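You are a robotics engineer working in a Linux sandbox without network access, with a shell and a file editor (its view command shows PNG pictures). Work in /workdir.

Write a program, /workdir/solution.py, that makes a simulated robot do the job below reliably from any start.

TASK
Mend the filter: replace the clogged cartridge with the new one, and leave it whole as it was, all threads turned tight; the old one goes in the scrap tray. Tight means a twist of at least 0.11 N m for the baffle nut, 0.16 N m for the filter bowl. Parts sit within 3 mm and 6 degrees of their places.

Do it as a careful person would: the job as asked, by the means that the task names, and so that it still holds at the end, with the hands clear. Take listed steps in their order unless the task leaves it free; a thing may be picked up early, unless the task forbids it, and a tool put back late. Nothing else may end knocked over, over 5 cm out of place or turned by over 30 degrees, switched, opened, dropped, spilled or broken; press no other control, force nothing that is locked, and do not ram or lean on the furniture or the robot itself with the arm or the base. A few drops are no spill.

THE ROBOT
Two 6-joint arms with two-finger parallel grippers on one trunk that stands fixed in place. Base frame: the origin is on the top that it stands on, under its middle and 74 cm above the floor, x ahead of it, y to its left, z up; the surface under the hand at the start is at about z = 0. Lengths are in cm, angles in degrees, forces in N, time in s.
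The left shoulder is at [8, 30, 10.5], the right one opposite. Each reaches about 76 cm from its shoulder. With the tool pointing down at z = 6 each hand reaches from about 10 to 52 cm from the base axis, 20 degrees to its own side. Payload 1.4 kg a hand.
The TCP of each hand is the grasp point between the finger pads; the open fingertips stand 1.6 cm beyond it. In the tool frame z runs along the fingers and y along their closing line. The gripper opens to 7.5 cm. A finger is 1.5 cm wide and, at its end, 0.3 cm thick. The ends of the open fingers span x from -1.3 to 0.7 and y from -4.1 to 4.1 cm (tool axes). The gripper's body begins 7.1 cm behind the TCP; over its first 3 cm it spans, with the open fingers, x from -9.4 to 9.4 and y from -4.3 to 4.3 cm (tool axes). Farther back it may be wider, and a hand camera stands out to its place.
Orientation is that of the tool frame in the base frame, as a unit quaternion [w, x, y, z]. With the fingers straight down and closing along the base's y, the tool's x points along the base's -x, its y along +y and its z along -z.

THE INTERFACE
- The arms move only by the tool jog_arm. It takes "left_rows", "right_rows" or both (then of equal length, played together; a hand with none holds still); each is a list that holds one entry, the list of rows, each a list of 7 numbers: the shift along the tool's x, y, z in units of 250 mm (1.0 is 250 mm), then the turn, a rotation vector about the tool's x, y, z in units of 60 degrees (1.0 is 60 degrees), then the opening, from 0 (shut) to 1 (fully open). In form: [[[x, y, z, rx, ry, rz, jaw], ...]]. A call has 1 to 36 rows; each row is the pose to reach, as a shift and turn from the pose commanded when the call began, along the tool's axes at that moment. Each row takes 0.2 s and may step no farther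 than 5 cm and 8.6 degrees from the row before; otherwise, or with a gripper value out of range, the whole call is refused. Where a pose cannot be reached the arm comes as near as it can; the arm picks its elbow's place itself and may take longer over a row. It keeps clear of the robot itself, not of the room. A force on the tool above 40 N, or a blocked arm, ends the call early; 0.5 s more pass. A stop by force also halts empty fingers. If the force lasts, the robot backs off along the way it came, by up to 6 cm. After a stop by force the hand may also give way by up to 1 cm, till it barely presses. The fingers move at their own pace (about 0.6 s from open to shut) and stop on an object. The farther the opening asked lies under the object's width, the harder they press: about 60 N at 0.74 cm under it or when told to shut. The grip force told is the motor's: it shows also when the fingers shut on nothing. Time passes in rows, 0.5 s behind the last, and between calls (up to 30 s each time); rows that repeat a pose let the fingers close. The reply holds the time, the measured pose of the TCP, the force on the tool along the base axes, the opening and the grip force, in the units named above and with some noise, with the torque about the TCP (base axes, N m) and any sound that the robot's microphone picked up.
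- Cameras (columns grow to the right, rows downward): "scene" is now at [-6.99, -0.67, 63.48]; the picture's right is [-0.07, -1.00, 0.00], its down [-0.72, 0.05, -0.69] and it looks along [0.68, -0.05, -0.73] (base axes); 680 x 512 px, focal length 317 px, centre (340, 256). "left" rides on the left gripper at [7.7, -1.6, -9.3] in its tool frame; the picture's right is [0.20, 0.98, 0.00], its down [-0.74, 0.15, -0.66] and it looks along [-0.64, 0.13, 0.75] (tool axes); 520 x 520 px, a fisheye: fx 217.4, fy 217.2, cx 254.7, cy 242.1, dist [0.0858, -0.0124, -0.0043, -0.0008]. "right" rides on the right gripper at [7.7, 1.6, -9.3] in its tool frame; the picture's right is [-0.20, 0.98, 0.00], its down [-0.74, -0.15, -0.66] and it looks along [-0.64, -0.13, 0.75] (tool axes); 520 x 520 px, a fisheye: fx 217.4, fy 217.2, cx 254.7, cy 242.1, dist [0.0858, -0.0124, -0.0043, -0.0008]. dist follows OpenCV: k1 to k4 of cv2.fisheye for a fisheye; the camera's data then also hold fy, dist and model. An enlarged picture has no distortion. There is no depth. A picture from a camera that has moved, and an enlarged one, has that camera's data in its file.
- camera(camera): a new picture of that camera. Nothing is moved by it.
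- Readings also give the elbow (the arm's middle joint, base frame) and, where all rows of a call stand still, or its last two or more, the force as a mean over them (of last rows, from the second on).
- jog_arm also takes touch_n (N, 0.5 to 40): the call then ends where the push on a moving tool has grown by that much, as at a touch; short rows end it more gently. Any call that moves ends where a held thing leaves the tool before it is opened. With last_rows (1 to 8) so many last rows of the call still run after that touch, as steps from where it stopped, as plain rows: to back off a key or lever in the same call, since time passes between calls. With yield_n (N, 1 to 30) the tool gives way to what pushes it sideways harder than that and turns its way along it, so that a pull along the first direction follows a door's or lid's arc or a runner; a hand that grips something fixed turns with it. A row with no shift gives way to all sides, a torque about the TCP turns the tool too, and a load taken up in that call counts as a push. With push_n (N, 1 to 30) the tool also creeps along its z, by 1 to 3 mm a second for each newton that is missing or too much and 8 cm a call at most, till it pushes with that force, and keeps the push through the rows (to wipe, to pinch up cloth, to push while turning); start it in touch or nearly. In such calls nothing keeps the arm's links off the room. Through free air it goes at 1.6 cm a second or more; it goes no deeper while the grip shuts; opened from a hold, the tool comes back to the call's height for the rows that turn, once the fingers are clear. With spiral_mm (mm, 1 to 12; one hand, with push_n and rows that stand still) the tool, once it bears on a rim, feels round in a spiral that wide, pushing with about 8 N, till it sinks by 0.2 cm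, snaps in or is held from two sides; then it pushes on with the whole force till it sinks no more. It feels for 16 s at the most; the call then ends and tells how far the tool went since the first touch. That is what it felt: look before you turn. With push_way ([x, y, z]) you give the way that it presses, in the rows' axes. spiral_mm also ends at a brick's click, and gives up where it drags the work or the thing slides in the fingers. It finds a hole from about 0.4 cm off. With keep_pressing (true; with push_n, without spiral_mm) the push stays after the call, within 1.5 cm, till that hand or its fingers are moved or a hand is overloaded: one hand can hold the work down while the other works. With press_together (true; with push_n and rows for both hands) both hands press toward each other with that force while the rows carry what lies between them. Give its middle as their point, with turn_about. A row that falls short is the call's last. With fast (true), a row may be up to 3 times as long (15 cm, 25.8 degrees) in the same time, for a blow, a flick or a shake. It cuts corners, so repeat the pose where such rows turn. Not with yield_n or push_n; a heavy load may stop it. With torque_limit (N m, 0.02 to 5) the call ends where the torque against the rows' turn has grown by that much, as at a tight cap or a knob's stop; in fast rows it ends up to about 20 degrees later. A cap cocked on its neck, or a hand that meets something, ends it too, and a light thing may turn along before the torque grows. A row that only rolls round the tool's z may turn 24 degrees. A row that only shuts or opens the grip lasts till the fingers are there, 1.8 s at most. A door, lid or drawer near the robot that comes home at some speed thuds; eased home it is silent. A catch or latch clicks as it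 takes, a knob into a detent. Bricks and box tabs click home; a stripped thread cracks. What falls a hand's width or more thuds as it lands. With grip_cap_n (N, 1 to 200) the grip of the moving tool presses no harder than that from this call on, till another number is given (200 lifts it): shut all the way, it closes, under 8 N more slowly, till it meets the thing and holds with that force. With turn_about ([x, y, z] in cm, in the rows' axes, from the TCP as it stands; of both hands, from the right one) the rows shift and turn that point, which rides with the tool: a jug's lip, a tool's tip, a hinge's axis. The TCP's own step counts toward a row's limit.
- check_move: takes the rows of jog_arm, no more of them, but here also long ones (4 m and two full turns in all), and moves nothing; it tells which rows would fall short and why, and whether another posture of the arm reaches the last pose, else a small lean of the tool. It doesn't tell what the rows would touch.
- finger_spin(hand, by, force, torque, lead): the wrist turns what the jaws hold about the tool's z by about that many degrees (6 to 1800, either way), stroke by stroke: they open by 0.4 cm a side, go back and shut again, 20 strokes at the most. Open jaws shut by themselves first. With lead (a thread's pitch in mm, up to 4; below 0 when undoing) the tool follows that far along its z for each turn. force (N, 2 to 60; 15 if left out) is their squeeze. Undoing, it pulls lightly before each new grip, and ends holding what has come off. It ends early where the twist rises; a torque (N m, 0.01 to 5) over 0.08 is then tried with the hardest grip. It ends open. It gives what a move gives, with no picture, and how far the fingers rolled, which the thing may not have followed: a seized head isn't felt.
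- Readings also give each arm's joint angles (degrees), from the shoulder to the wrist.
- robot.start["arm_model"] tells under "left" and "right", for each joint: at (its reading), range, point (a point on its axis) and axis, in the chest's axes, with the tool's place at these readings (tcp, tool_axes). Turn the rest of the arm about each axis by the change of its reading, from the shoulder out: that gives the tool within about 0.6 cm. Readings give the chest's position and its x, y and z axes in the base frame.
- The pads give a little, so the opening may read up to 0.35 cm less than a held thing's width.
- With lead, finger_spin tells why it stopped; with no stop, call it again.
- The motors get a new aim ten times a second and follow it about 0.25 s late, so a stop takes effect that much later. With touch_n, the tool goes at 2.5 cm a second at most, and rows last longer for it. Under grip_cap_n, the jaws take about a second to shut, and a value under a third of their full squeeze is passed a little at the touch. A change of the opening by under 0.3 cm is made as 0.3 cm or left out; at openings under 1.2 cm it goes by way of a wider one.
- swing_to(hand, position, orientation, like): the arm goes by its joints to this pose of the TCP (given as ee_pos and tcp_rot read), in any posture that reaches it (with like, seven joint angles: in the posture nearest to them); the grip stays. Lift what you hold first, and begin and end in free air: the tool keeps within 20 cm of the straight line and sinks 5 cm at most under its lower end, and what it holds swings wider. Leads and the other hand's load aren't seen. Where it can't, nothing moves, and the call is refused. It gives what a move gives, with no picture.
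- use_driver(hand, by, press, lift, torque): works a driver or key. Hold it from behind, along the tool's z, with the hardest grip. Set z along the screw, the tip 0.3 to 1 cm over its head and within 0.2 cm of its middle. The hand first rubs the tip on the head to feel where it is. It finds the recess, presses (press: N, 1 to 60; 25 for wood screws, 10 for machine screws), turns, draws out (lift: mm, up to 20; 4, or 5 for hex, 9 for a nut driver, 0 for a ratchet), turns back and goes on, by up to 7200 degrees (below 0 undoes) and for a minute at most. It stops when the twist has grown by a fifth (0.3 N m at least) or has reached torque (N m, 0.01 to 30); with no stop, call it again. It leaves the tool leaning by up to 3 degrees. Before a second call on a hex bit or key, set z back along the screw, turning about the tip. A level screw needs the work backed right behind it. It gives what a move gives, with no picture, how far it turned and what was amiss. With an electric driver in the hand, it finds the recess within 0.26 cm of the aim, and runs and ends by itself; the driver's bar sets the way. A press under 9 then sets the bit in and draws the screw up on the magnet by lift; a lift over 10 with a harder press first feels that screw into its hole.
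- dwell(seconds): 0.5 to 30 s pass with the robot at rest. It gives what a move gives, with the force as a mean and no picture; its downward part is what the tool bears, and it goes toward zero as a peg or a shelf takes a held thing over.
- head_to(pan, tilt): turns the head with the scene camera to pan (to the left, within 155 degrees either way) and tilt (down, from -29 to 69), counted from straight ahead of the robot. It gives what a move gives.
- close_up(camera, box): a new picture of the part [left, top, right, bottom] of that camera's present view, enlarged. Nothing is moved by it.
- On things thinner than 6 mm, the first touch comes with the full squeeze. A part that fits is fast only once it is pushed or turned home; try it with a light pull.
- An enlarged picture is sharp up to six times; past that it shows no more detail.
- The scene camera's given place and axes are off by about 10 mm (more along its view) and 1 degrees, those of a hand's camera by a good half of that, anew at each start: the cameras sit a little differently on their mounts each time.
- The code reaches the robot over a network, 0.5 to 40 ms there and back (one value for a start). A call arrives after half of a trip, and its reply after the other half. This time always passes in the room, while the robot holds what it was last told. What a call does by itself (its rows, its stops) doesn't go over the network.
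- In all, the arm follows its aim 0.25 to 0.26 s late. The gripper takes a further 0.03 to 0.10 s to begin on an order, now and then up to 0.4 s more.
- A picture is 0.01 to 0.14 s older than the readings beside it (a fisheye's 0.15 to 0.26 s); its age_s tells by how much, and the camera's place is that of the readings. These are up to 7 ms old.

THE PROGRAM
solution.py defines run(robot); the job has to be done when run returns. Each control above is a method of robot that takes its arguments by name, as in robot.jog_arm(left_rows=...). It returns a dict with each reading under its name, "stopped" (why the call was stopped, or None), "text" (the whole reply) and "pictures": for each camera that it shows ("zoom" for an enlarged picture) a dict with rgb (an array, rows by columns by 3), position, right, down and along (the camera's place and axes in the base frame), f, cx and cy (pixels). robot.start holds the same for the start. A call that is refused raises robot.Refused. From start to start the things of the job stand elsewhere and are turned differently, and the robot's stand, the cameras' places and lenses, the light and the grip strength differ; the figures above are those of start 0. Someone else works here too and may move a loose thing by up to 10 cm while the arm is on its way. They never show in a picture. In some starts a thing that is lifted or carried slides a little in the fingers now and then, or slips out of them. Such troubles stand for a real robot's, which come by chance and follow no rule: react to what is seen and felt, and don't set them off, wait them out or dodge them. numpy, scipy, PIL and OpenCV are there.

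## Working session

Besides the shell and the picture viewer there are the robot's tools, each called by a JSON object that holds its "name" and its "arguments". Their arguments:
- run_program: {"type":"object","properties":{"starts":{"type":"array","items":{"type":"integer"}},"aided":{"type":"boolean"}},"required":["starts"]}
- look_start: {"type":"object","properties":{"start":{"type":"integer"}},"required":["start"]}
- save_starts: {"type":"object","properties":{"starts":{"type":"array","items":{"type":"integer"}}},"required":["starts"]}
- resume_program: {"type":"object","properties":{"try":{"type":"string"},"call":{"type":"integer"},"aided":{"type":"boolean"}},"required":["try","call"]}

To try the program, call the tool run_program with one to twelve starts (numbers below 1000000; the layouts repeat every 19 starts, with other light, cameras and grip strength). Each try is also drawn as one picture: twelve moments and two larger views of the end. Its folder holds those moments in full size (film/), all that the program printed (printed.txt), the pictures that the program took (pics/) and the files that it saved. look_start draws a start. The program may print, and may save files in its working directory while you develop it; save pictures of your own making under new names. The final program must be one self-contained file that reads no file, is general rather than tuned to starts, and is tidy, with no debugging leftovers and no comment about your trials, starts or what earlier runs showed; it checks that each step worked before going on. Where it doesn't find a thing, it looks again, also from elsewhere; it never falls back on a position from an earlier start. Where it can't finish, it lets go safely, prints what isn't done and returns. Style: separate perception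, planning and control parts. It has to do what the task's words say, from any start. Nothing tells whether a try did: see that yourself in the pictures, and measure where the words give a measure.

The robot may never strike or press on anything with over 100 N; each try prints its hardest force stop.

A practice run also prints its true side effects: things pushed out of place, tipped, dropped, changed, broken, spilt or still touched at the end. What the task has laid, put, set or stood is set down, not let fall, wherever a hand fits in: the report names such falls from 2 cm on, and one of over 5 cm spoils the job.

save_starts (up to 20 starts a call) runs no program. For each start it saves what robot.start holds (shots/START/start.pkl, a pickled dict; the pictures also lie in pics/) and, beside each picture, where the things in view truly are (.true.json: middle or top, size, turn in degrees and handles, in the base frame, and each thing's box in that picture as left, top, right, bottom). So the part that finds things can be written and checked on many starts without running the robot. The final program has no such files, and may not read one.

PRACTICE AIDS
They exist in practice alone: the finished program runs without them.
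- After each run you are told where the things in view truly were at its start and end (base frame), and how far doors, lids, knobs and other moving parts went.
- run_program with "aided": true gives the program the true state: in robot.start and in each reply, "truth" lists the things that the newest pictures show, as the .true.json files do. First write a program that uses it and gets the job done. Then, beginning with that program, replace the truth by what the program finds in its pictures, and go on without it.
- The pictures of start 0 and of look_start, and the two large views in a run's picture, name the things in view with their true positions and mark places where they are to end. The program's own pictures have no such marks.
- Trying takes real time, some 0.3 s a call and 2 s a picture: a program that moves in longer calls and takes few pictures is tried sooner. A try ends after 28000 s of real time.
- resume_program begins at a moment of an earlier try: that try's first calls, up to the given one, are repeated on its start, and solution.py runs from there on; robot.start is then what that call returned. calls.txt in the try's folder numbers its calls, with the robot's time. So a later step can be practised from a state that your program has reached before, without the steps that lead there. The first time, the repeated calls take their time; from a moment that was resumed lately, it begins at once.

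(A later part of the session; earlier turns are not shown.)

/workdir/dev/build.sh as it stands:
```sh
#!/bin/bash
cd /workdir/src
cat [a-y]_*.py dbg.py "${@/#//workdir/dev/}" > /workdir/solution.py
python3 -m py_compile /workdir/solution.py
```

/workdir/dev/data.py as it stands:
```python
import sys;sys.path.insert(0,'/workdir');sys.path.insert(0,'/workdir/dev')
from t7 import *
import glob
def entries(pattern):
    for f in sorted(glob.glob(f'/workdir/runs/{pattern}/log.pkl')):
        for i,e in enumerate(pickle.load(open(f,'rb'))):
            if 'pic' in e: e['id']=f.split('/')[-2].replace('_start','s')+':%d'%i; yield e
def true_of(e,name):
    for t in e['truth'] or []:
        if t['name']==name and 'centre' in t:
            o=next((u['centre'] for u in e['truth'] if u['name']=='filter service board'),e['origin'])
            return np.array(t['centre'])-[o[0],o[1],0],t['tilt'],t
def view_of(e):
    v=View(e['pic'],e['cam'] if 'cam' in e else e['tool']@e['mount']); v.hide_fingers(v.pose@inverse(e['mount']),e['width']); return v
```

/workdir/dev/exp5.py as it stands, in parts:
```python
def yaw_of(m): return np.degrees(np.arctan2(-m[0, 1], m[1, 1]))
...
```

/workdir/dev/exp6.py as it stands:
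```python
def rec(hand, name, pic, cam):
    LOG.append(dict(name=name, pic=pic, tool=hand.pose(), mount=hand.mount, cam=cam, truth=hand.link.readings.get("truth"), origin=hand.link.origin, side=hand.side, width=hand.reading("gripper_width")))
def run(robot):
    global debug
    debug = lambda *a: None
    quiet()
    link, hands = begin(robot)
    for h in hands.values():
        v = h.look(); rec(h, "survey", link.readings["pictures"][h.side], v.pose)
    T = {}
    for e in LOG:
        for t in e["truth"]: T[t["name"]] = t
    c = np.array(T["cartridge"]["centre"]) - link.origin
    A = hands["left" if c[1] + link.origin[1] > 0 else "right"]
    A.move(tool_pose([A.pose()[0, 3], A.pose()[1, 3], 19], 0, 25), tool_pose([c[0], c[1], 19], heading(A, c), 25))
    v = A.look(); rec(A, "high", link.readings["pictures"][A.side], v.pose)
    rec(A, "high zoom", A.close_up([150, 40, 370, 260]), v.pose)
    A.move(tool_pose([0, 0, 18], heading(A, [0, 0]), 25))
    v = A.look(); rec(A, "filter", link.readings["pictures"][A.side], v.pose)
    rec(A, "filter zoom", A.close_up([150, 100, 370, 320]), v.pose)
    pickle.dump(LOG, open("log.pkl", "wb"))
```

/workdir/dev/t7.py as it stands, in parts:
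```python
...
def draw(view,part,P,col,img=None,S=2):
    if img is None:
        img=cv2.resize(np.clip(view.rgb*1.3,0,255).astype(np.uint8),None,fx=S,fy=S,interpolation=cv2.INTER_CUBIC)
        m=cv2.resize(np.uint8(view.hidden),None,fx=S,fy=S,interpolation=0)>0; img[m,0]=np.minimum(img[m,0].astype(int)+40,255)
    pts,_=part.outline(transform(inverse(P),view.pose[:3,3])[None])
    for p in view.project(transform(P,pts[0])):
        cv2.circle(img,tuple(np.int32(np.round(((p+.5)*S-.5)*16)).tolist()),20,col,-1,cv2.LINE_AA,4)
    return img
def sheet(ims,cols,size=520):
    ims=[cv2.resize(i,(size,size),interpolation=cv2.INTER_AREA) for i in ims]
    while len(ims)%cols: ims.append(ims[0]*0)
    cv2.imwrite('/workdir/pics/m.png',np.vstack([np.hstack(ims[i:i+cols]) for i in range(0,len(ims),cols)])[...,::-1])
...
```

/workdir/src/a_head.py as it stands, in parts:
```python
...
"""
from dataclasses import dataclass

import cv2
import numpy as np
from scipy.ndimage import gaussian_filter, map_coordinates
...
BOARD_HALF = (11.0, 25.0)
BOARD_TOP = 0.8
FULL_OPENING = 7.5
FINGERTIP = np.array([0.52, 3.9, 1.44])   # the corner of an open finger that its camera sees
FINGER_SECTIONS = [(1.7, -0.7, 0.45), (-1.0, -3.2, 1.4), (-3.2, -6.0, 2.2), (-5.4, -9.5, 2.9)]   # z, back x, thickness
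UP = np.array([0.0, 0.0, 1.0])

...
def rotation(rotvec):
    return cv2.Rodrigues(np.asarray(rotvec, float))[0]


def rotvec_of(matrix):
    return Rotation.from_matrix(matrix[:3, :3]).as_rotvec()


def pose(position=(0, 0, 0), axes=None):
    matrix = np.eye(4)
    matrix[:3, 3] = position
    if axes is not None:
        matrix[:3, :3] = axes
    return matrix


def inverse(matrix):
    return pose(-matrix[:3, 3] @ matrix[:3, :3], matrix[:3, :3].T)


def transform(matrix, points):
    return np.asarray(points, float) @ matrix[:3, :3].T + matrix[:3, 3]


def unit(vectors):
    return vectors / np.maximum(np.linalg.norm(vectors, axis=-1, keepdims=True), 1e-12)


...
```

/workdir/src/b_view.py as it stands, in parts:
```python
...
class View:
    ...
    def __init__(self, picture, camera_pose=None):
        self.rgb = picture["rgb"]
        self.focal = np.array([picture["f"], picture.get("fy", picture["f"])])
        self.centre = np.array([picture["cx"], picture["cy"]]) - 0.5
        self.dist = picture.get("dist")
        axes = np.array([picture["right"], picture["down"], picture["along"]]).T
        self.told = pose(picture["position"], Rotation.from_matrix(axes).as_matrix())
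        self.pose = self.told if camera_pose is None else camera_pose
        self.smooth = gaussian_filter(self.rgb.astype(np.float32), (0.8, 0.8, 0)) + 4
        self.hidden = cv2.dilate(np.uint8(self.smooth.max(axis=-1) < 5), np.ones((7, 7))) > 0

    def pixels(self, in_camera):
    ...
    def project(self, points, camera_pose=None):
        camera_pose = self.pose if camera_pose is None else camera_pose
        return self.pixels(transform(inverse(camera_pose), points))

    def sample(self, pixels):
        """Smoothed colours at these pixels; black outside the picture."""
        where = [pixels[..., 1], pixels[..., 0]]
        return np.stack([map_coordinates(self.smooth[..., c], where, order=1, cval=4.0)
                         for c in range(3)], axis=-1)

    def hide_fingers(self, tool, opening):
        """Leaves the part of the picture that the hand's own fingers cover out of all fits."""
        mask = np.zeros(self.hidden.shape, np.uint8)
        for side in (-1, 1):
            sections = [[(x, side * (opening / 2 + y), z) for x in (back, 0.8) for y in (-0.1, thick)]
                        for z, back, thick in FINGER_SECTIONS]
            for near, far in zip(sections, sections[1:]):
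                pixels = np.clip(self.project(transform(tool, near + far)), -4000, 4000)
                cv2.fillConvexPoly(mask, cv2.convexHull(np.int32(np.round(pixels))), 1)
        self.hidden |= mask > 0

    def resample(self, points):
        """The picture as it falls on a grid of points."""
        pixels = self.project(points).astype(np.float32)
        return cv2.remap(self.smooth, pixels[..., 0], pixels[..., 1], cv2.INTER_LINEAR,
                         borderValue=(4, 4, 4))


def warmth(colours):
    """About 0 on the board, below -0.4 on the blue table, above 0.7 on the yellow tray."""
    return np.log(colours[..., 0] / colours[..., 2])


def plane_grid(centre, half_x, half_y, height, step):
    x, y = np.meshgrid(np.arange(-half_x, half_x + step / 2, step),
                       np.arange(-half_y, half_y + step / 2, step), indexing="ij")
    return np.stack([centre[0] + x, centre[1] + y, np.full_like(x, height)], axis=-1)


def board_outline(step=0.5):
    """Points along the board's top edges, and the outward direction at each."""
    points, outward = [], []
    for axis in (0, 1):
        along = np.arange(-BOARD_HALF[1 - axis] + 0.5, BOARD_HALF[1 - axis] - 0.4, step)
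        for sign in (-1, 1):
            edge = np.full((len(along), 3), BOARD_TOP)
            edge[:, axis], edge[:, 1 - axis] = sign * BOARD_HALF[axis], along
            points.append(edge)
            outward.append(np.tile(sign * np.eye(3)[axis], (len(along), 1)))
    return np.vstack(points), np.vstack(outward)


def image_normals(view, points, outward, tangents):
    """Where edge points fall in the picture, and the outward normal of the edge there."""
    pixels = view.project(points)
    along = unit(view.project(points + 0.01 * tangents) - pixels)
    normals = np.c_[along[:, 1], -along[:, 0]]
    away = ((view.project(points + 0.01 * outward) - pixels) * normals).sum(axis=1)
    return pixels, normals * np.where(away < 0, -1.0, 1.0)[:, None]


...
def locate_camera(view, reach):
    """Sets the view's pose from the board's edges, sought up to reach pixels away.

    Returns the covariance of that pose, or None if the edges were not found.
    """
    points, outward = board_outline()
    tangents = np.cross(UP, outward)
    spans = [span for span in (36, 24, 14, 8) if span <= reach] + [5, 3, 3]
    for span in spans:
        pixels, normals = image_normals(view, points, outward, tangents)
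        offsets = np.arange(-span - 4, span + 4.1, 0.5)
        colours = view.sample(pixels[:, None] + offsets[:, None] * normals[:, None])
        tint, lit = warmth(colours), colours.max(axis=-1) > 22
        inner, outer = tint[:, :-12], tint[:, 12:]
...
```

```bash
cd /workdir && cp -r src src_old && python3 - <<'E'
import re
p='src/b_view.py'; s=open(p).read()
s=s.replace('''        self.hidden = cv2.dilate(np.uint8(self.smooth.max(axis=-1) < 5), np.ones((7, 7))) > 0
''','''        self.hidden = cv2.dilate(np.uint8(self.smooth.max(axis=-1) < 10), np.ones((7, 7))) > 0
        self.board_colour = None
''')
s=s.replace('''    def hide_fingers(self, tool, opening):
        """Leaves the part of the picture that the hand's own fingers cover out of all fits."""
        mask = np.zeros(self.hidden.shape, np.uint8)
        for side in (-1, 1):
            sections = [[(x, side * (opening / 2 + y), z) for x in (back, 0.8) for y in (-0.1, thick)]
                        for z, back, thick in FINGER_SECTIONS]
            for near, far in zip(sections, sections[1:]):
                pixels = np.clip(self.project(transform(tool, near + far)), -4000, 4000)
                cv2.fillConvexPoly(mask, cv2.convexHull(np.int32(np.round(pixels))), 1)
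        self.hidden |= mask > 0
''','''    def hide(self, points):
        """Leaves what lies behind the hull of these points out of all fits."""
        pixels = np.int32(np.round(np.clip(self.project(points), -4000, 4000)))
        self.hidden |= cv2.fillConvexPoly(np.zeros(self.hidden.shape, np.uint8), cv2.convexHull(pixels), 1) > 0

    def hide_fingers(self, tool, opening):
        for side in (-1, 1):
            sections = [[(x, side * (opening / 2 + y), z) for x in (back, 0.8) for y in (-0.05, thick)]
                        for z, back, thick in FINGER_SECTIONS]
            for near, far in zip(sections, sections[1:]):
                self.hide(transform(tool, near + far))

    def measure_board_colour(self):
        pixels = self.project(plane_grid((0, 0), 10, 24, BOARD_TOP, 1.0).reshape(-1, 3))
        is_open = map_coordinates(self.hidden, pixels.T[::-1], order=0, cval=1) == 0
        return np.median(self.sample(pixels[is_open]), axis=0)

    @cached_property
    def tones(self):
        """How light and how warm each pixel is, compared with the board; NaN where hidden."""
        colours = self.smooth / self.board_colour
        tones = np.float32(np.stack([np.log(colours).mean(axis=-1), warmth(colours)], axis=-1))
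        tones[self.hidden] = np.nan
        return tones
''')
open(p,'w').write(s)
p='src/a_head.py'; s=open(p).read()
s=s.replace("from dataclasses import dataclass\n","from dataclasses import dataclass\nfrom functools import cached_property\nfrom itertools import product\n")
s=s.replace("BOARD_TOP = 0.8\n","BOARD_TOP = 0.8\nTRAY_HALF = (5.5, 4.25)\nTRAY_HEIGHT = 2.8\nTRAY_FLOOR = 0.4\n")
open(p,'w').write(s)
E
cat > src/c_part.py <<'E'


# A tone: how light and how warm a surface is beside the board, and the spread of each.
BLUE = (-0.55, -0.8, 0.3, 0.25)
CLEAR = (0.0, -0.26, 0.3, 0.1)
BLACK = (-1.15, -0.42, 0.3, 0.3)
BROWN = (-0.65, 0.25, 0.35, 0.15)
WHITE = (0.4, -0.08, 0.3, 0.06)
YELLOW = (-0.3, 1.1, 0.6, 0.3)


@dataclass(frozen=True, eq=False)
class Part:
    """A round part: cylinders (radius, foot, top, tone) on its own z axis, and how it is held."""
    name: str
    cylinders: tuple
    seat: float             # the height of its foot in the finished filter
    hold: float             # how far above its foot it is gripped
    depth: float            # how far beyond the TCP the fingers take it
    width: float            # the opening that the gripper reads on it
    squeeze: float          # N
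    bore: float = 0.0       # the radius of a hole in its top that shows as an edge

    @property
    def radius(self):
        return max(cylinder[0] for cylinder in self.cylinders)

    @property
    def height(self):
        return max(cylinder[2] for cylinder in self.cylinders)

    def rims(self):
        """Points round the foot and the top of each cylinder."""
        angles = np.linspace(0, 2 * np.pi, 12, endpoint=False)
        return np.array([(radius * np.cos(angle), radius * np.sin(angle), height)
                         for radius, foot, top, _ in self.cylinders for height in (foot, top) for angle in angles])

    def outline(self, eyes):
        """The silhouette seen from each eye: points, the outward directions, the tones inside."""
        points, outward, tones = [], [], []
        bearing = np.arctan2(eyes[:, 1:2], eyes[:, 0:1])
        distance, level = np.hypot(eyes[:, 1:2], eyes[:, 0:1]), eyes[:, 2:]
        spread = np.linspace(-0.94, 0.94, 14)

        def add(radius, angles, heights, sideways, upward, tone):
            angles, heights, upward = np.broadcast_arrays(bearing + angles, heights, upward)
            cos, sin = np.cos(angles), np.sin(angles)
            points.append(np.stack([radius * cos, radius * sin, heights], axis=-1))
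            outward.append(np.stack([sideways * cos, sideways * sin, upward], axis=-1))
            tones.extend([tone] * angles.shape[1])

        for radius, foot, top, tone in self.cylinders:
            graze = np.arccos(np.minimum(radius / distance, 0.999))
            count = int(np.clip(5 * (top - foot) / radius, 1, 12))
            for side in (-1, 1):
                add(radius, side * graze, foot + (top - foot) * (np.arange(count) + 0.5) / count, 1, 0, tone)
            for height, upward in ((foot, -1), (top, 1)):
                if height in (0, self.height):
                    is_cap_seen = upward * (level - height) > 0
                    angles = np.where(is_cap_seen, np.pi + spread * (np.pi - graze), spread * graze)
                    add(radius, angles, height, 1, upward, tone)
        if self.bore:
            add(self.bore, np.linspace(0, 2 * np.pi, 14, endpoint=False), self.height, -1, 0, tone)
        return np.concatenate(points, axis=1), np.concatenate(outward, axis=1), np.array(tones)


class Tray:
    """The scrap tray, an open box with its long side along its own x."""
    name = "scrap tray"
    height = TRAY_HEIGHT
    radius = TRAY_HALF[0]

    @staticmethod
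    def outline(eyes):
        points, outward = rectangle(TRAY_HALF, 0.0, 1.0)
        is_far = ((eyes[:, None] - points) * outward).sum(axis=-1, keepdims=True) < 0
        return (points + is_far * TRAY_HEIGHT * UP, outward + (2 * is_far - 1) * UP,
                np.tile(YELLOW, (len(points), 1)))


GUARD = Part("bowl guard", ((2.6, 0.0, 5.8, BLUE),),
             seat=5.0, hold=4.6, depth=0.0, width=5.1, squeeze=30)
BOWL = Part("filter bowl", ((2.2, 0.0, 6.0, CLEAR), (0.66, 8.1, 8.65, BLACK), (0.36, 8.65, 9.4, BLACK)),
            seat=4.3, hold=4.2, depth=0.0, width=4.3, squeeze=25)
NUT = Part("baffle nut", ((1.6, 0.0, 0.3, BLACK), (1.22, 0.3, 1.5, BLACK)),
           seat=8.3, hold=1.15, depth=1.1, width=2.4, squeeze=28)
OLD = Part("clogged cartridge", ((1.3, 0.0, 3.4, BROWN),),
           seat=4.9, hold=2.3, depth=0.6, width=2.55, squeeze=15)
NEW = Part("new cartridge", ((1.3, 0.0, 3.4, WHITE),),
           seat=4.9, hold=2.3, depth=0.6, width=2.55, squeeze=15, bore=0.75)
TRAY = Tray()


def outline_scores(view, part, poses, gap):
    """For each pose of the part: how well its outline shows, from -1 to 1.

    The tones are compared gap centimetres inside and outside the outline.
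    """
    to_camera = inverse(view.pose) @ poses
    turns, shifts = to_camera[:, :3, :3], to_camera[:, :3, 3]
    points, outward, tones = part.outline(-np.einsum("nij,ni->nj", turns, shifts))
    points = points @ turns.transpose(0, 2, 1) + shifts[:, None]
    outward, sight = outward @ turns.transpose(0, 2, 1), unit(points)
    outward = unit(outward - sight * (outward * sight).sum(axis=-1, keepdims=True))

    def unlikeness(side):
        pixels = np.float32(view.pixels(points + side * gap * outward))
        seen = cv2.remap(view.tones, pixels, None, cv2.INTER_LINEAR, borderValue=(np.nan, np.nan))
        return np.minimum(np.linalg.norm((seen - tones[:, :2]) / tones[:, 2:], axis=-1), 3.0)

    contrast = np.tanh(unlikeness(1) - unlikeness(-1))
    return np.nansum(contrast, axis=1) / np.maximum(np.isfinite(contrast).sum(axis=1), 0.6 * len(tones))


def fit_part(view, part, start, spans, pivot=(0, 0, 0)):
    """The pose near start where the part's outline shows best, and its score.

    spans tells how far it may lie off along its own axes and be turned about them.
    """
    spans = np.array(spans, float)
    lever = np.array([1, 1, 1, *[np.radians(max(part.height / 2, part.radius))] * 3])
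    finest = max(0.06, 1.3 * np.linalg.norm(start[:3, 3] - view.pose[:3, 3]) / view.focal[0])
    chance = np.random.default_rng(0)
    steps = np.vstack([0 * spans, chance.uniform(-1, 1, (600, 6)) * spans])
    for gap in np.maximum([0.25, 0.18, 0.13, 0.1, 0.08, 0, 0, 0], finest):
        poses = np.tile(np.eye(4), (len(steps), 1, 1))
        poses[:, :3, :3] = Rotation.from_rotvec(steps[:, 3:], degrees=True).as_matrix()
        poses[:, :3, 3] = steps[:, :3] + pivot - poses[:, :3, :3] @ pivot
        poses = start @ poses
        scores = outline_scores(view, part, poses, gap)
        order = np.argsort(-scores)
        best = steps[order[:24]]
        scatter = np.cov(best.T) + np.diag((spans > 0) * (0.15 * gap / lever) ** 2)
        fresh = best[chance.integers(0, 12, 300)] + chance.multivariate_normal(np.zeros(6), scatter, 300)
        steps = np.vstack([best, np.clip(fresh, -spans, spans)])
    return poses[order[0]], scores[order[0]]


def search_part(view, part, stances, spots):
    """The best pose of the part in one of these stances on one of these spots, and its score."""
    candidates = []
    for stance in stances:
        poses = np.tile(stance, (len(spots), 1, 1))
        poses[:, :3, 3] += spots
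        scores = outline_scores(view, part, poses, 0.25 * np.sqrt(part.radius))
        candidates += [(scores[k], poses[k]) for k in np.argsort(-scores)[:4]]
    candidates.sort(key=lambda candidate: -candidate[0])
    fits = [fit_part(view, part, start, level_spans(part, start, 0.6)) for _, start in candidates[:4]]
    return max(fits, key=lambda fit: fit[1])


def level_spans(part, part_pose, shift):
    """The spans of a fit in which the part only slides and turns on what it rests on."""
    upward = np.abs(part_pose[2, :3]) > 0.7
    shows_turn = part is TRAY or not upward[2]
    return [*(shift * ~upward), *(12 * upward * shows_turn)]


def head_rise(before, after):
    """How far the filter's head has risen between two pictures of one camera."""
    angles = np.linspace(-1.2, 1.2, 90) + np.arctan2(before.pose[1, 3], before.pose[0, 3])
    ring = np.c_[np.cos(angles), np.sin(angles), 0 * angles]
    ring *= 2.6 / np.abs(ring).max(axis=1, keepdims=True)
    wall = ring[:, None] + np.linspace(2.7, 4.4, 24)[:, None] * UP

    def texture(view, rise):
        light = np.log(view.resample(wall + rise * UP).sum(axis=-1))
        return unit((light - light.mean(axis=1, keepdims=True)).ravel())

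    rises = np.arange(-0.3, 1.0, 0.025)
    return rises[np.argmax([texture(before, 0) @ texture(after, rise) for rise in rises])]
E
python3 - <<'E'
p='/workdir/src/b_view.py'; s=open(p).read()
a=s.index('def board_outline'); b=s.index('def image_normals')
s=s[:a]+'''def rectangle(half, height, step):
    """Points along the sides of a level rectangle, and the outward direction at each."""
    points, outward = [], []
    for axis, sign in product((0, 1), (-1, 1)):
        along = np.arange(-half[1 - axis] + step, half[1 - axis] - 0.8 * step, step)
        side = np.full((len(along), 3), height)
        side[:, axis], side[:, 1 - axis] = sign * half[axis], along
        points.append(side)
        outward.append(np.tile(sign * np.eye(3)[axis], (len(along), 1)))
    return np.vstack(points), np.vstack(outward)


'''+s[b:]
s=s.replace('board_outline()','rectangle(BOARD_HALF, BOARD_TOP, 0.5)')
open(p,'w').write(s)
E
sed -i 's/pts,_=part.outline/pts,_,_=part.outline/' dev/t7.py
dev/build.sh exp_base.py exp5.py exp6.py
cat > dev/t11.py <<'E'
from data import *
np.set_printoptions(precision=2,suppress=True,linewidth=200)
spots=plane_grid((0,0),11,25,.8,.5).reshape(-1,3)
bc={};ims=[]
for e in entries('024*'):
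    v=view_of(e);key=(e['id'].split(':')[0],e['side'])
    if e['name']=='survey': bc[key]=v.measure_board_colour()
    v.board_colour=bc[key]; out=[]
    c=true_of(e,'cartridge');tr=true_of(e,'scrap tray')
    if e['name'] in('survey','high'):
        t=time.time();P,s=search_part(v,NEW,[np.eye(4)],spots);out+=['new',(P[:2,3]-c[0][:2]) if c else P[:2,3],'%.2f %.1fs'%(s,time.time()-t)]
        t=time.time();P,s=search_part(v,TRAY,[pose(axes=rotation(UP*np.radians(y))) for y in range(0,180,15)],plane_grid((0,0),9,23,.8,1).reshape(-1,3));out+=['tray',(P[:2,3]-tr[0][:2]) if tr else P[:2,3],'%.0f'%np.degrees(np.arctan2(P[1,0],P[0,0])),'%.2f %.1fs'%(s,time.time()-t)]
        out+=[v.measure_board_colour().round()]
    if e['name']=='high zoom':
        P,s=fit_part(v,NEW,pose(c[0]+[.3,.3,-1.7]),[1,1,0,0,0,0]);out+=['new',P[:2,3]-c[0][:2],'%.2f'%s];ims.append(draw(v,NEW,P,(0,255,0)))
    if e['name'].startswith('filter'):
        P,s=fit_part(v,GUARD,pose([.3,.3,5]),[1,1,0,0,0,0]);out+=['guard',P[:2,3],'%.2f'%s]
        Q,s=fit_part(v,BOWL,pose([.3,.3,4.3]),[1,1,0,0,0,0]);out+=['bowl',Q[:2,3],'%.2f'%s]
        if 'zoom' in e['name']: ims.append(draw(v,GUARD,P,(0,255,0),draw(v,BOWL,Q,(255,0,0))))
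    print(e['id'],e['name'],e['side'][0],*out)
sheet(ims[:8],4,400)
E
cd dev && python3 t11.py
```

```text
024s0:0 survey l new [6.44 0.14] 0.40 0.4s tray [ 1.27 -1.37] 94 0.66 0.2s [142. 131. 121.]
024s0:1 survey r new [1.35 0.39] 0.33 0.3s tray [0.33 3.43] 92 0.44 0.2s [153. 145. 135.]
024s0:2 high r new [0.11 0.11] 0.70 0.3s tray [ 0.56 -0.31] 3 0.30 0.2s [159. 152. 142.]
024s0:3 high zoom r new [0.06 0.07] 0.71
024s0:4 filter r guard [ 0.04 -0.04] 0.69 bowl [0.07 0.01] 0.50
024s0:5 filter zoom r guard [0.04 0.02] 0.68 bowl [0.06 0.02] 0.56
024s1:0 survey l new [0.2  0.02] 0.50 0.3s tray [-0.55  0.73] 87 0.46 0.2s [119. 118. 119.]
024s1:1 survey r new [4.61 1.34] 0.36 0.3s tray [-0.37 -0.08] 89 0.59 0.3s [122. 122. 123.]
024s1:2 high l new [ 0.09 -0.05] 0.72 0.3s tray [-1.66 -0.57] 176 0.43 0.2s [113. 112. 114.]
024s1:3 high zoom l new [ 0.08 -0.04] 0.77
024s1:4 filter l guard [0.1  0.04] 0.73 bowl [ 0.14 -0.02] 0.45
024s1:5 filter zoom l guard [0.09 0.05] 0.69 bowl [0.13 0.  ] 0.45
024s2:0 survey l new [0.01 0.01] 0.51 0.3s tray [-0.57  0.64] 87 0.46 0.2s [102. 101. 101.]
024s2:1 survey r new [ -0.13 -10.05] 0.39 0.3s tray [-0.36 -0.01] 93 0.59 0.2s [112. 116. 116.]
024s2:2 high l new [0.3  0.04] 0.69 0.3s tray [-1.25  0.71] 4 0.66 0.2s [110. 110. 111.]
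024s2:3 high zoom l new [0.28 0.04] 0.75
024s2:4 filter l guard [-0.05 -0.06] 0.69 bowl [ 0.08 -0.11] 0.47
024s2:5 filter zoom l guard [-0.03 -0.05] 0.71 bowl [-0.02 -0.07] 0.48
024s3:0 survey l new [0.38 0.02] 0.36 0.3s tray [-0.49  0.67] 87 0.46 0.3s [139. 126. 114.]
024s3:1 survey r new [ 2.39 -1.  ] 0.41 0.4s tray [-0.29  0.03] 94 0.59 0.3s [147. 145. 139.]
024s3:2 high l new [ 0.09 -0.08] 0.73 0.3s tray [-1.63 -0.92] 173 0.49 0.3s [156. 142. 130.]
024s3:3 high zoom l new [ 0.06 -0.06] 0.78
024s3:4 filter l guard [0.03 0.03] 0.73 bowl [ 0.1  -0.02] 0.51
024s3:5 filter zoom l guard [0.1 0. ] 0.69 bowl [ 0.05 -0.  ] 0.52
024s4:0 survey l new [0.22 0.08] 0.44 0.3s tray [-0.35 -0.21] 89 0.55 0.2s [124. 121. 122.]
024s4:1 survey r new [ 8.27 -8.91] 0.41 0.3s tray [-0.48  0.01] 87 0.59 0.2s [138. 132. 132.]
024s4:2 high l new [ 0.14 -0.01] 0.70 0.3s tray [ 2.56 -0.03] 13 0.45 0.2s [109. 107. 109.]
024s4:3 high zoom l new [ 0.09 -0.  ] 0.77
024s4:4 filter l guard [0.07 0.11] 0.75 bowl [0.16 0.01] 0.52
024s4:5 filter zoom l guard [0.12 0.06] 0.70 bowl [0.18 0.  ] 0.52
024s6:0 survey l new [0.23 0.09] 0.54 0.3s tray [-0.1  -0.31] 82 0.47 0.2s [118. 112. 108.]
024s6:1 survey r new [1.78 2.14] 0.43 0.3s tray [-0.4 -0. ] 87 0.57 0.2s [108. 102.  96.]
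024s6:2 high l new [ 0.1  -0.01] 0.78 0.3s tray [-3.73 -2.31] 135 0.43 0.2s [111. 106. 103.]
024s6:3 high zoom l new [ 0.07 -0.01] 0.82
024s6:4 filter l guard [ 0.1  -0.03] 0.81 bowl [ 0.06 -0.12] 0.50
024s6:5 filter zoom l guard [ 0.04 -0.05] 0.68 bowl [ 0.05 -0.08] 0.48
024s7:0 survey l new [0.21 0.06] 0.56 0.3s tray [-0.09  0.02] 83 0.45 0.2s [139. 128. 124.]
024s7:1 survey r new [ 6.99 -4.64] 0.36 0.3s tray [-0.34 -0.06] 89 0.54 0.2s [114. 108. 102.]
024s7:2 high l new [ 0.12 -0.03] 0.72 0.3s tray [-1.42 -0.48] -2 0.43 0.2s [128. 119. 116.]
024s7:3 high zoom l new [ 0.08 -0.01] 0.80
024s7:4 filter l guard [0.13 0.06] 0.78 bowl [ 0.15 -0.02] 0.50
024s7:5 filter zoom l guard [0.09 0.08] 0.68 bowl [0.16 0.  ] 0.46
024s8:0 survey l new [0.21 0.09] 0.44 0.4s tray [-0.44 -0.22] 90 0.53 0.2s [143. 136. 133.]
024s8:1 survey r new [ 4.56 -6.45] 0.40 0.4s tray [-0.37 -0.3 ] 88 0.54 0.3s [142. 130. 125.]
024s8:2 high l new [0.12 0.02] 0.69 0.3s tray [-1.42 -0.57] 177 0.42 0.3s [142. 136. 136.]
024s8:3 high zoom l new [0.09 0.02] 0.77
024s8:4 filter l guard [0.11 0.1 ] 0.74 bowl [0.14 0.01] 0.51
024s8:5 filter zoom l guard [0.31 0.05] 0.54 bowl [0.14 0.04] 0.51
```

```bash
cd /workdir/dev && cat > t12.py <<'E'
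from data import *
ims=[];bc={}
for e in entries('024_start[024]'):
    v=view_of(e);key=(e['id'].split(':')[0],e['side'])
    if e['name']=='survey': bc[key]=v.measure_board_colour()
    v.board_colour=bc[key];tr=true_of(e,'scrap tray')
    if tr and e['name'] in('survey','filter zoom','filter') and (e['side']=='right' or e['name']!='survey'):
        T=pose(tr[0]-[0,0,1.4],rotation(UP*np.radians(tr[2]['yaw'])))
        im=draw(v,TRAY,T,(255,0,0),S=4);c=np.int32(v.project(tr[0])*4);r=260
        im=np.pad(im,((r,r),(r,r),(0,0)))[max(c[1],0):max(c[1],0)+2*r,max(c[0],0):max(c[0],0)+2*r]
        if im.size: ims.append(im)
        print(e['id'],outline_scores(v,TRAY,T[None],.2), v.tones[tuple(np.int32(v.project(tr[0]))[::-1].clip(0,500))])
sheet(ims[:8],4,400)
E
python3 t12.py
```

```text
024s0:1 [0.2432744] [-0.25373268  0.78912127]
024s0:4 [0.29725719] [-0.19894122  0.65069646]
024s0:5 [0.45390054] [-0.13856758  0.6355156 ]
024s2:1 [0.50374922] [-0.28941843  0.8510184 ]
024s2:4 [0.32341648] [-0.31230262  0.8525663 ]
024s2:5 [0.47517744] [-0.27141544  0.8610003 ]
024s4:1 [0.45906349] [-0.3206575  0.95376  ]
024s4:4 [0.35828993] [-0.30272216  0.9436414 ]
024s4:5 [0.42116481] [-0.28068516  0.9304167 ]
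```

View /workdir/pics/m.png

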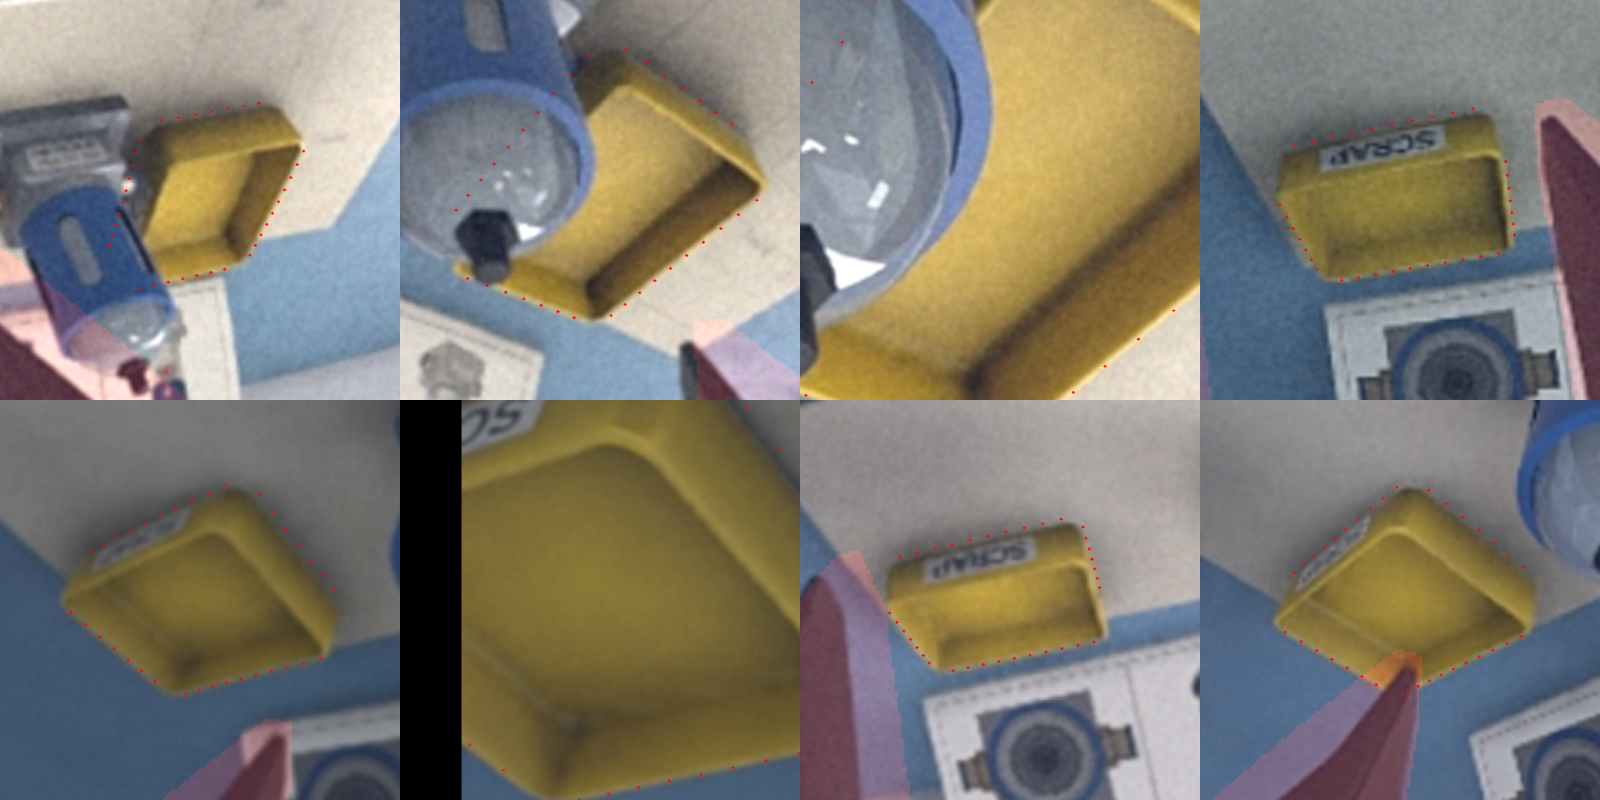

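```bash
cd /workdir && python3 - <<'E'
p='/workdir/src/c_part.py'; s=open(p).read()
s=s.replace("YELLOW = (-0.3, 1.1, 0.6, 0.3)","YELLOW = (-0.35, 0.8, 0.6, 0.28)")
s=s.replace('''        return (points + is_far * TRAY_HEIGHT * UP, outward + (2 * is_far - 1) * UP,
                np.tile(YELLOW, (len(points), 1)))''','''        points = points + np.where(is_far, TRAY_HEIGHT * UP, -0.3 * outward)
        return points, outward + (2 * is_far - 1) * UP, np.tile(YELLOW, (len(outward), 1))''')
s=s.replace("finest = max(0.06, 1.3","finest = max(0.06, 0.03 * part.radius, 1.3")
open(p,'w').write(s)
E
dev/build.sh exp_base.py exp5.py exp6.py; cd dev; python3 t11.py | grep tray | sed 's/new.*tray/tray/' | head -12
cat > t13.py <<'E'
from data import *
np.set_printoptions(precision=2,suppress=True,linewidth=200)
N={'bowl guard':GUARD,'filter bowl':BOWL,'baffle nut':NUT,'clogged cartridge':OLD,'cartridge':NEW}
ims=[]
for e in list(entries('01[4689]*'))+list(entries('017*'))+list(entries('022*')):
    w=e['name'].split()
    part={'guard':'bowl guard','bowl':'filter bowl','nut':'baffle nut','old':'clogged cartridge','new':'cartridge'}.get(w[0])
    if not part or w[1] in('turned',): continue
    t=true_of(e,part)
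    if not t or t[1]>1: continue
    v=view_of(e);v.board_colour=np.array([118,114,112.]);p=N[part]
    T=pose(t[0]-UP*p.height/2);held=abs(e['width']-p.width)<.3
    P,s=fit_part(v,p,pose([.2,-.2,0])@T,[.8,.8,0,0,0,0]);out=['%-8s %-13s'%(e['id'],e['name']),'held' if held else '    ',(P-T)[:2,3],'%.2f'%s]
    if held:
        y=np.radians(yaw_of(e['tool']));T2=T@pose(axes=rotation(UP*y))
        P,s=fit_part(v,p,T2,[1,.25,1.2,2,20,0],(0,0,p.hold));d=inverse(T2)@P
        out+=['free',d[:3,3],np.degrees(rotvec_of(d))[:2].round(1),'%.2f'%s]
        if w[1] in('up','over','held'): ims.append(draw(v,p,P,(0,255,0)))
    print(*out)
sheet(ims[2:18],4,400)
E
python3 t13.py
```

```text
024s0:0 survey l tray [0.31 0.1 ] 4 0.80 0.3s [142. 131. 121.]
024s0:1 survey r tray [-0.01  1.6 ] 10 0.57 0.3s [153. 145. 135.]
024s0:2 high r tray [ 0.06 -0.26] 1 0.36 0.2s [159. 152. 142.]
024s1:0 survey l tray [-0.15 -0.01] 88 0.76 0.2s [119. 118. 119.]
024s1:1 survey r tray [-0.14 -0.07] 90 0.79 0.2s [122. 122. 123.]
024s1:2 high l tray [ 0.22 -0.04] 96 0.62 0.2s [113. 112. 114.]
024s2:0 survey l tray [-0.1  -0.04] 88 0.76 0.2s [102. 101. 101.]
024s2:1 survey r tray [-0.1  -0.05] 90 0.76 0.2s [112. 116. 116.]
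024s2:2 high l tray [-1.01  1.1 ] -0 0.77 0.3s [110. 110. 111.]
024s3:0 survey l tray [-0.1  -0.01] 88 0.75 0.3s [139. 126. 114.]
024s3:1 survey r tray [-0.1  -0.07] 90 0.75 0.2s [147. 145. 139.]
024s3:2 high l tray [0.11 0.1 ] 92 0.69 0.3s [156. 142. 130.]
014s5:2  guard open         [ 0.04 -0.07] 0.75
014s5:3  guard held    held [ 0.05 -0.04] 0.72 free [0.15 0.02 0.02] [ 1.4 -3.3] 0.73
014s5:4  guard up      held [ 0.11 -0.03] 0.68 free [ 0.16 -0.02  0.  ] [-0.5 -3.8] 0.74
014s5:5  guard up      held [ 0.06 -0.02] 0.85 free [ 0.11  0.05 -0.02] [ 1.1 -2. ] 0.87
014s5:6  guard up      held [0.07 0.03] 0.83 free [0.09 0.08 0.01] [ 0.5 -1.3] 0.86
014s5:7  guard up      held [ 0.06 -0.06] 0.79 free [0.15 0.02 0.  ] [ 2.  -2.6] 0.86
014s5:8  guard over    held [0.26 0.07] 0.87 free [ 0.36  0.1  -0.08] [ 0.8 -2.2] 0.90
014s5:9  guard down    held [ 0.22 -0.02] 0.83 free [ 0.37 -0.   -0.14] [ 0.8 -3.1] 0.88
014s5:10 guard parked       [ 0.16 -0.03] 0.86
014s5:11 bowl above         [ 0.04 -0.06] 0.47
016s5:1  bowl up       held [ 0.32 -0.2 ] 0.30 free [ 0.65 -0.01  0.1 ] [  2.  -19.5] 0.37
016s5:2  bowl up       held [ 0.35 -0.17] 0.37 free [ 0.8   0.02 -0.28] [ -1.8 -11.5] 0.46
016s5:3  bowl over     held [0.45 0.04] 0.33 free [0.68 0.14 0.14] [  2.  -19.6] 0.37
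016s5:4  bowl down     held [0.4  0.12] 0.31 free [0.47 0.18 0.36] [  2. -20.] 0.36
016s5:5  bowl parked        [0.14 0.05] 0.67
016s5:6  nut above          [ 0.06 -0.06] 0.68
016s5:7  nut open           [-0.11 -0.14] 0.75
016s5:8  nut held           [-0.11 -0.11] 0.79
018s5:0  old held      held [ 0.19 -0.12] 0.56 free [ 0.34  0.03 -0.48] [ 1.2 16.1] 0.60
018s5:1  old up        held [ 0.27 -0.15] 0.63 free [ 0.33  0.07 -0.42] [-1.1 16.6] 0.77
018s5:2  old up        held [ 0.19 -0.06] 0.59 free [ 0.34  0.13 -0.46] [-1.1 16.6] 0.81
018s5:3  old over      held [ 0.82 -0.39] 0.22 free [ 0.61  0.14 -0.68] [ -2.  -18.9] 0.36
018s5:4  old down      held [-0.52 -0.52] 0.15 free [-0.37  0.1  -0.34] [ 2. 20.] 0.49
018s5:5  old in tray        [ 0.05 -0.05] 0.45
018s5:7  new above          [0.12 0.01] 0.67
018s5:8  new open           [ 0.19 -0.03] 0.25
018s5:9  new held      held [0.14 0.01] 0.26 free [0.03 0.01 0.18] [ 0.7 -3.4] 0.32
018s5:10 new over      held [-0.03 -0.06] 0.33 free [-0.47 -0.17  0.66] [-0.2 -6.6] 0.57
018s5:11 new low       held [ 0.02 -0.03] 0.43 free [-0.29 -0.04  0.46] [ 1.4 -6.1] 0.55
018s5:12 new down      held [ 0.1  -0.06] 0.43 free [ 0.37  0.04 -0.5 ] [-1.6 10. ] 0.54
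018s5:13 new seated         [ 0.03 -0.11] 0.85
018s5:14 nut above          [ 0.14 -0.04] 0.77
018s5:15 nut held      held [ 0.04 -0.02] 0.92 free [ 0.28 -0.01 -0.14] [-1.  -2.5] 0.95
018s5:16 nut over      held [-0.  -0.2] 0.89 free [ 0.2  -0.19 -0.02] [-1.2 -3.5] 0.92
018s5:17 nut down      held [ 0.05 -0.11] 0.92 free [ 0.23 -0.04 -0.04] [-0.4 -4.4] 0.93
019s5:1  nut tight     held [ 0.04 -0.03] 0.90 free [ 0.21  0.03 -0.09] [-0.1 -2.8] 0.91
019s5:2  nut done           [ 0.06 -0.11] 0.74
019s5:3  bowl above         [ 0.1  -0.05] 0.67
019s5:4  bowl held     held [ 0.36 -0.08] 0.35 free [0.6  0.09 0.11] [  1.9 -16.4] 0.42
019s5:5  bowl over     held [ 0.21 -0.19] 0.40 free [ 0.6   0.   -0.18] [  1.9 -11.7] 0.52
019s5:6  bowl low      held [ 0.33 -0.22] 0.32 free [ 0.69  0.03 -0.03] [  1.7 -16.5] 0.44
019s5:7  bowl down     held [-0.44 -0.16] 0.14 free [0.64 0.03 0.08] [  1.9 -16.3] 0.30
019s5:10 bowl tight    held [-0.6   0.51] 0.12 free [-0.96 -0.12 -0.5 ] [ 1.2 14.7] 0.23
017s5:15 nut up        held [ 0.06 -0.07] 0.95 free [ 0.26  0.   -0.09] [ 2.  -3.5] 0.96
017s5:16 nut over      held [0.14 0.  ] 0.93 free [ 0.3   0.04 -0.11] [ 0.7 -3.4] 0.94
017s5:17 nut down      held [ 0.15 -0.03] 0.96 free [ 0.34  0.01 -0.15] [ 0.1 -3.6] 0.97
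017s5:18 nut parked         [0.1 0. ] 0.60
017s5:19 old above          [ 0.03 -0.06] 0.93
022s5:1  bowl tight    held [ 0.01 -0.09] 0.11 free [-1.1  -0.27 -0.62] [-0.9  8.5] 0.22
022s5:2  bowl left          [-0.03 -0.04] 0.50
022s5:3  guard above        [ 0.18 -0.04] 0.88
022s5:4  guard held    held [0.31 0.  ] 0.85 free [ 0.32  0.01 -0.03] [ 0.9 -3.4] 0.89
022s5:5  guard over    held [-0.   -0.06] 0.78 free [0.   0.01 0.04] [ 1.6 -3.4] 0.84
```

View /workdir/pics/m.png

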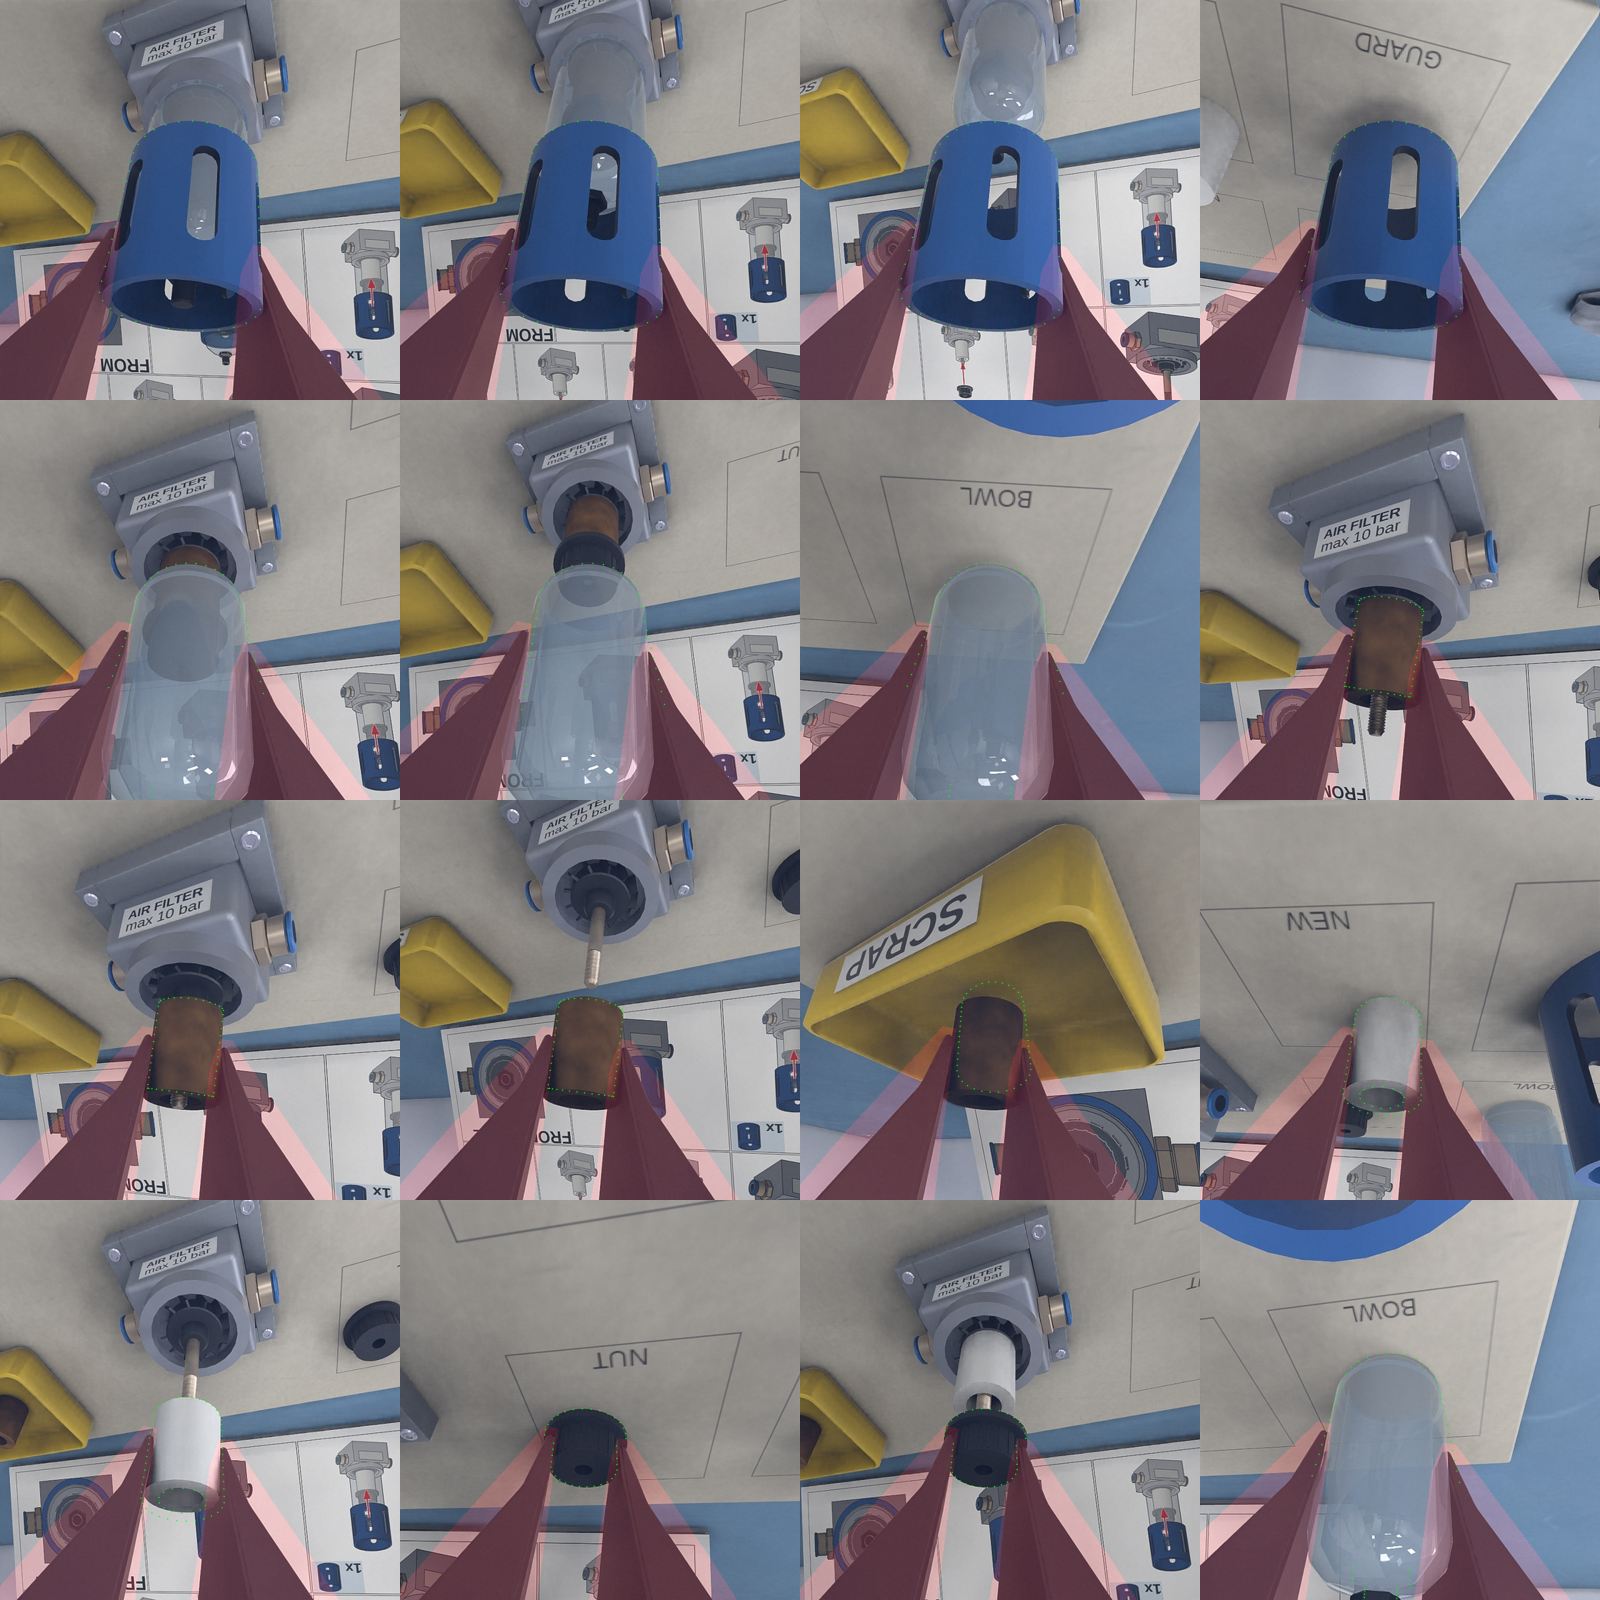

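```bash
cd /workdir/dev && cat > t14.py <<'E'
from data import *
E={e['id']:e for e in list(entries('016*'))+list(entries('019*'))+list(entries('013*'))}
ims=[]
# rectify onto the vertical plane through the axis, facing the camera
for k in ('016s5:5','016s5:4','019s5:3','016s5:2'):
    e=E[k];v=view_of(e);t=true_of(e,'filter bowl');c=t[0]-UP*4.7
    d=unit((c-v.pose[:3,3])*[1,1,0]);s=np.cross(UP,d)
    a,z=np.meshgrid(np.arange(-3,3,.015),np.arange(11.5,-3.5,-.015))
    im=np.uint8(np.clip((v.resample(c+a[...,None]*s+z[...,None]*UP)-30)*1.9,0,255))
    for h in range(-3,12): cv2.line(im,(0,int((11.5-h)/.015)),(25,int((11.5-h)/.015)),(255,0,0),1);cv2.putText(im,str(h),(0,int((11.5-h)/.015)-2),0,.4,(255,0,0))
    for x in(-2.2,-2,-.6,0,.6,2,2.2): im[::8,int((x+3)/.015)]=(255,0,0)
    ims.append(im)
cv2.imwrite('/workdir/pics/m.png',np.hstack(ims)[...,::-1])
E
python3 t14.py
```

```text
(no output)
```

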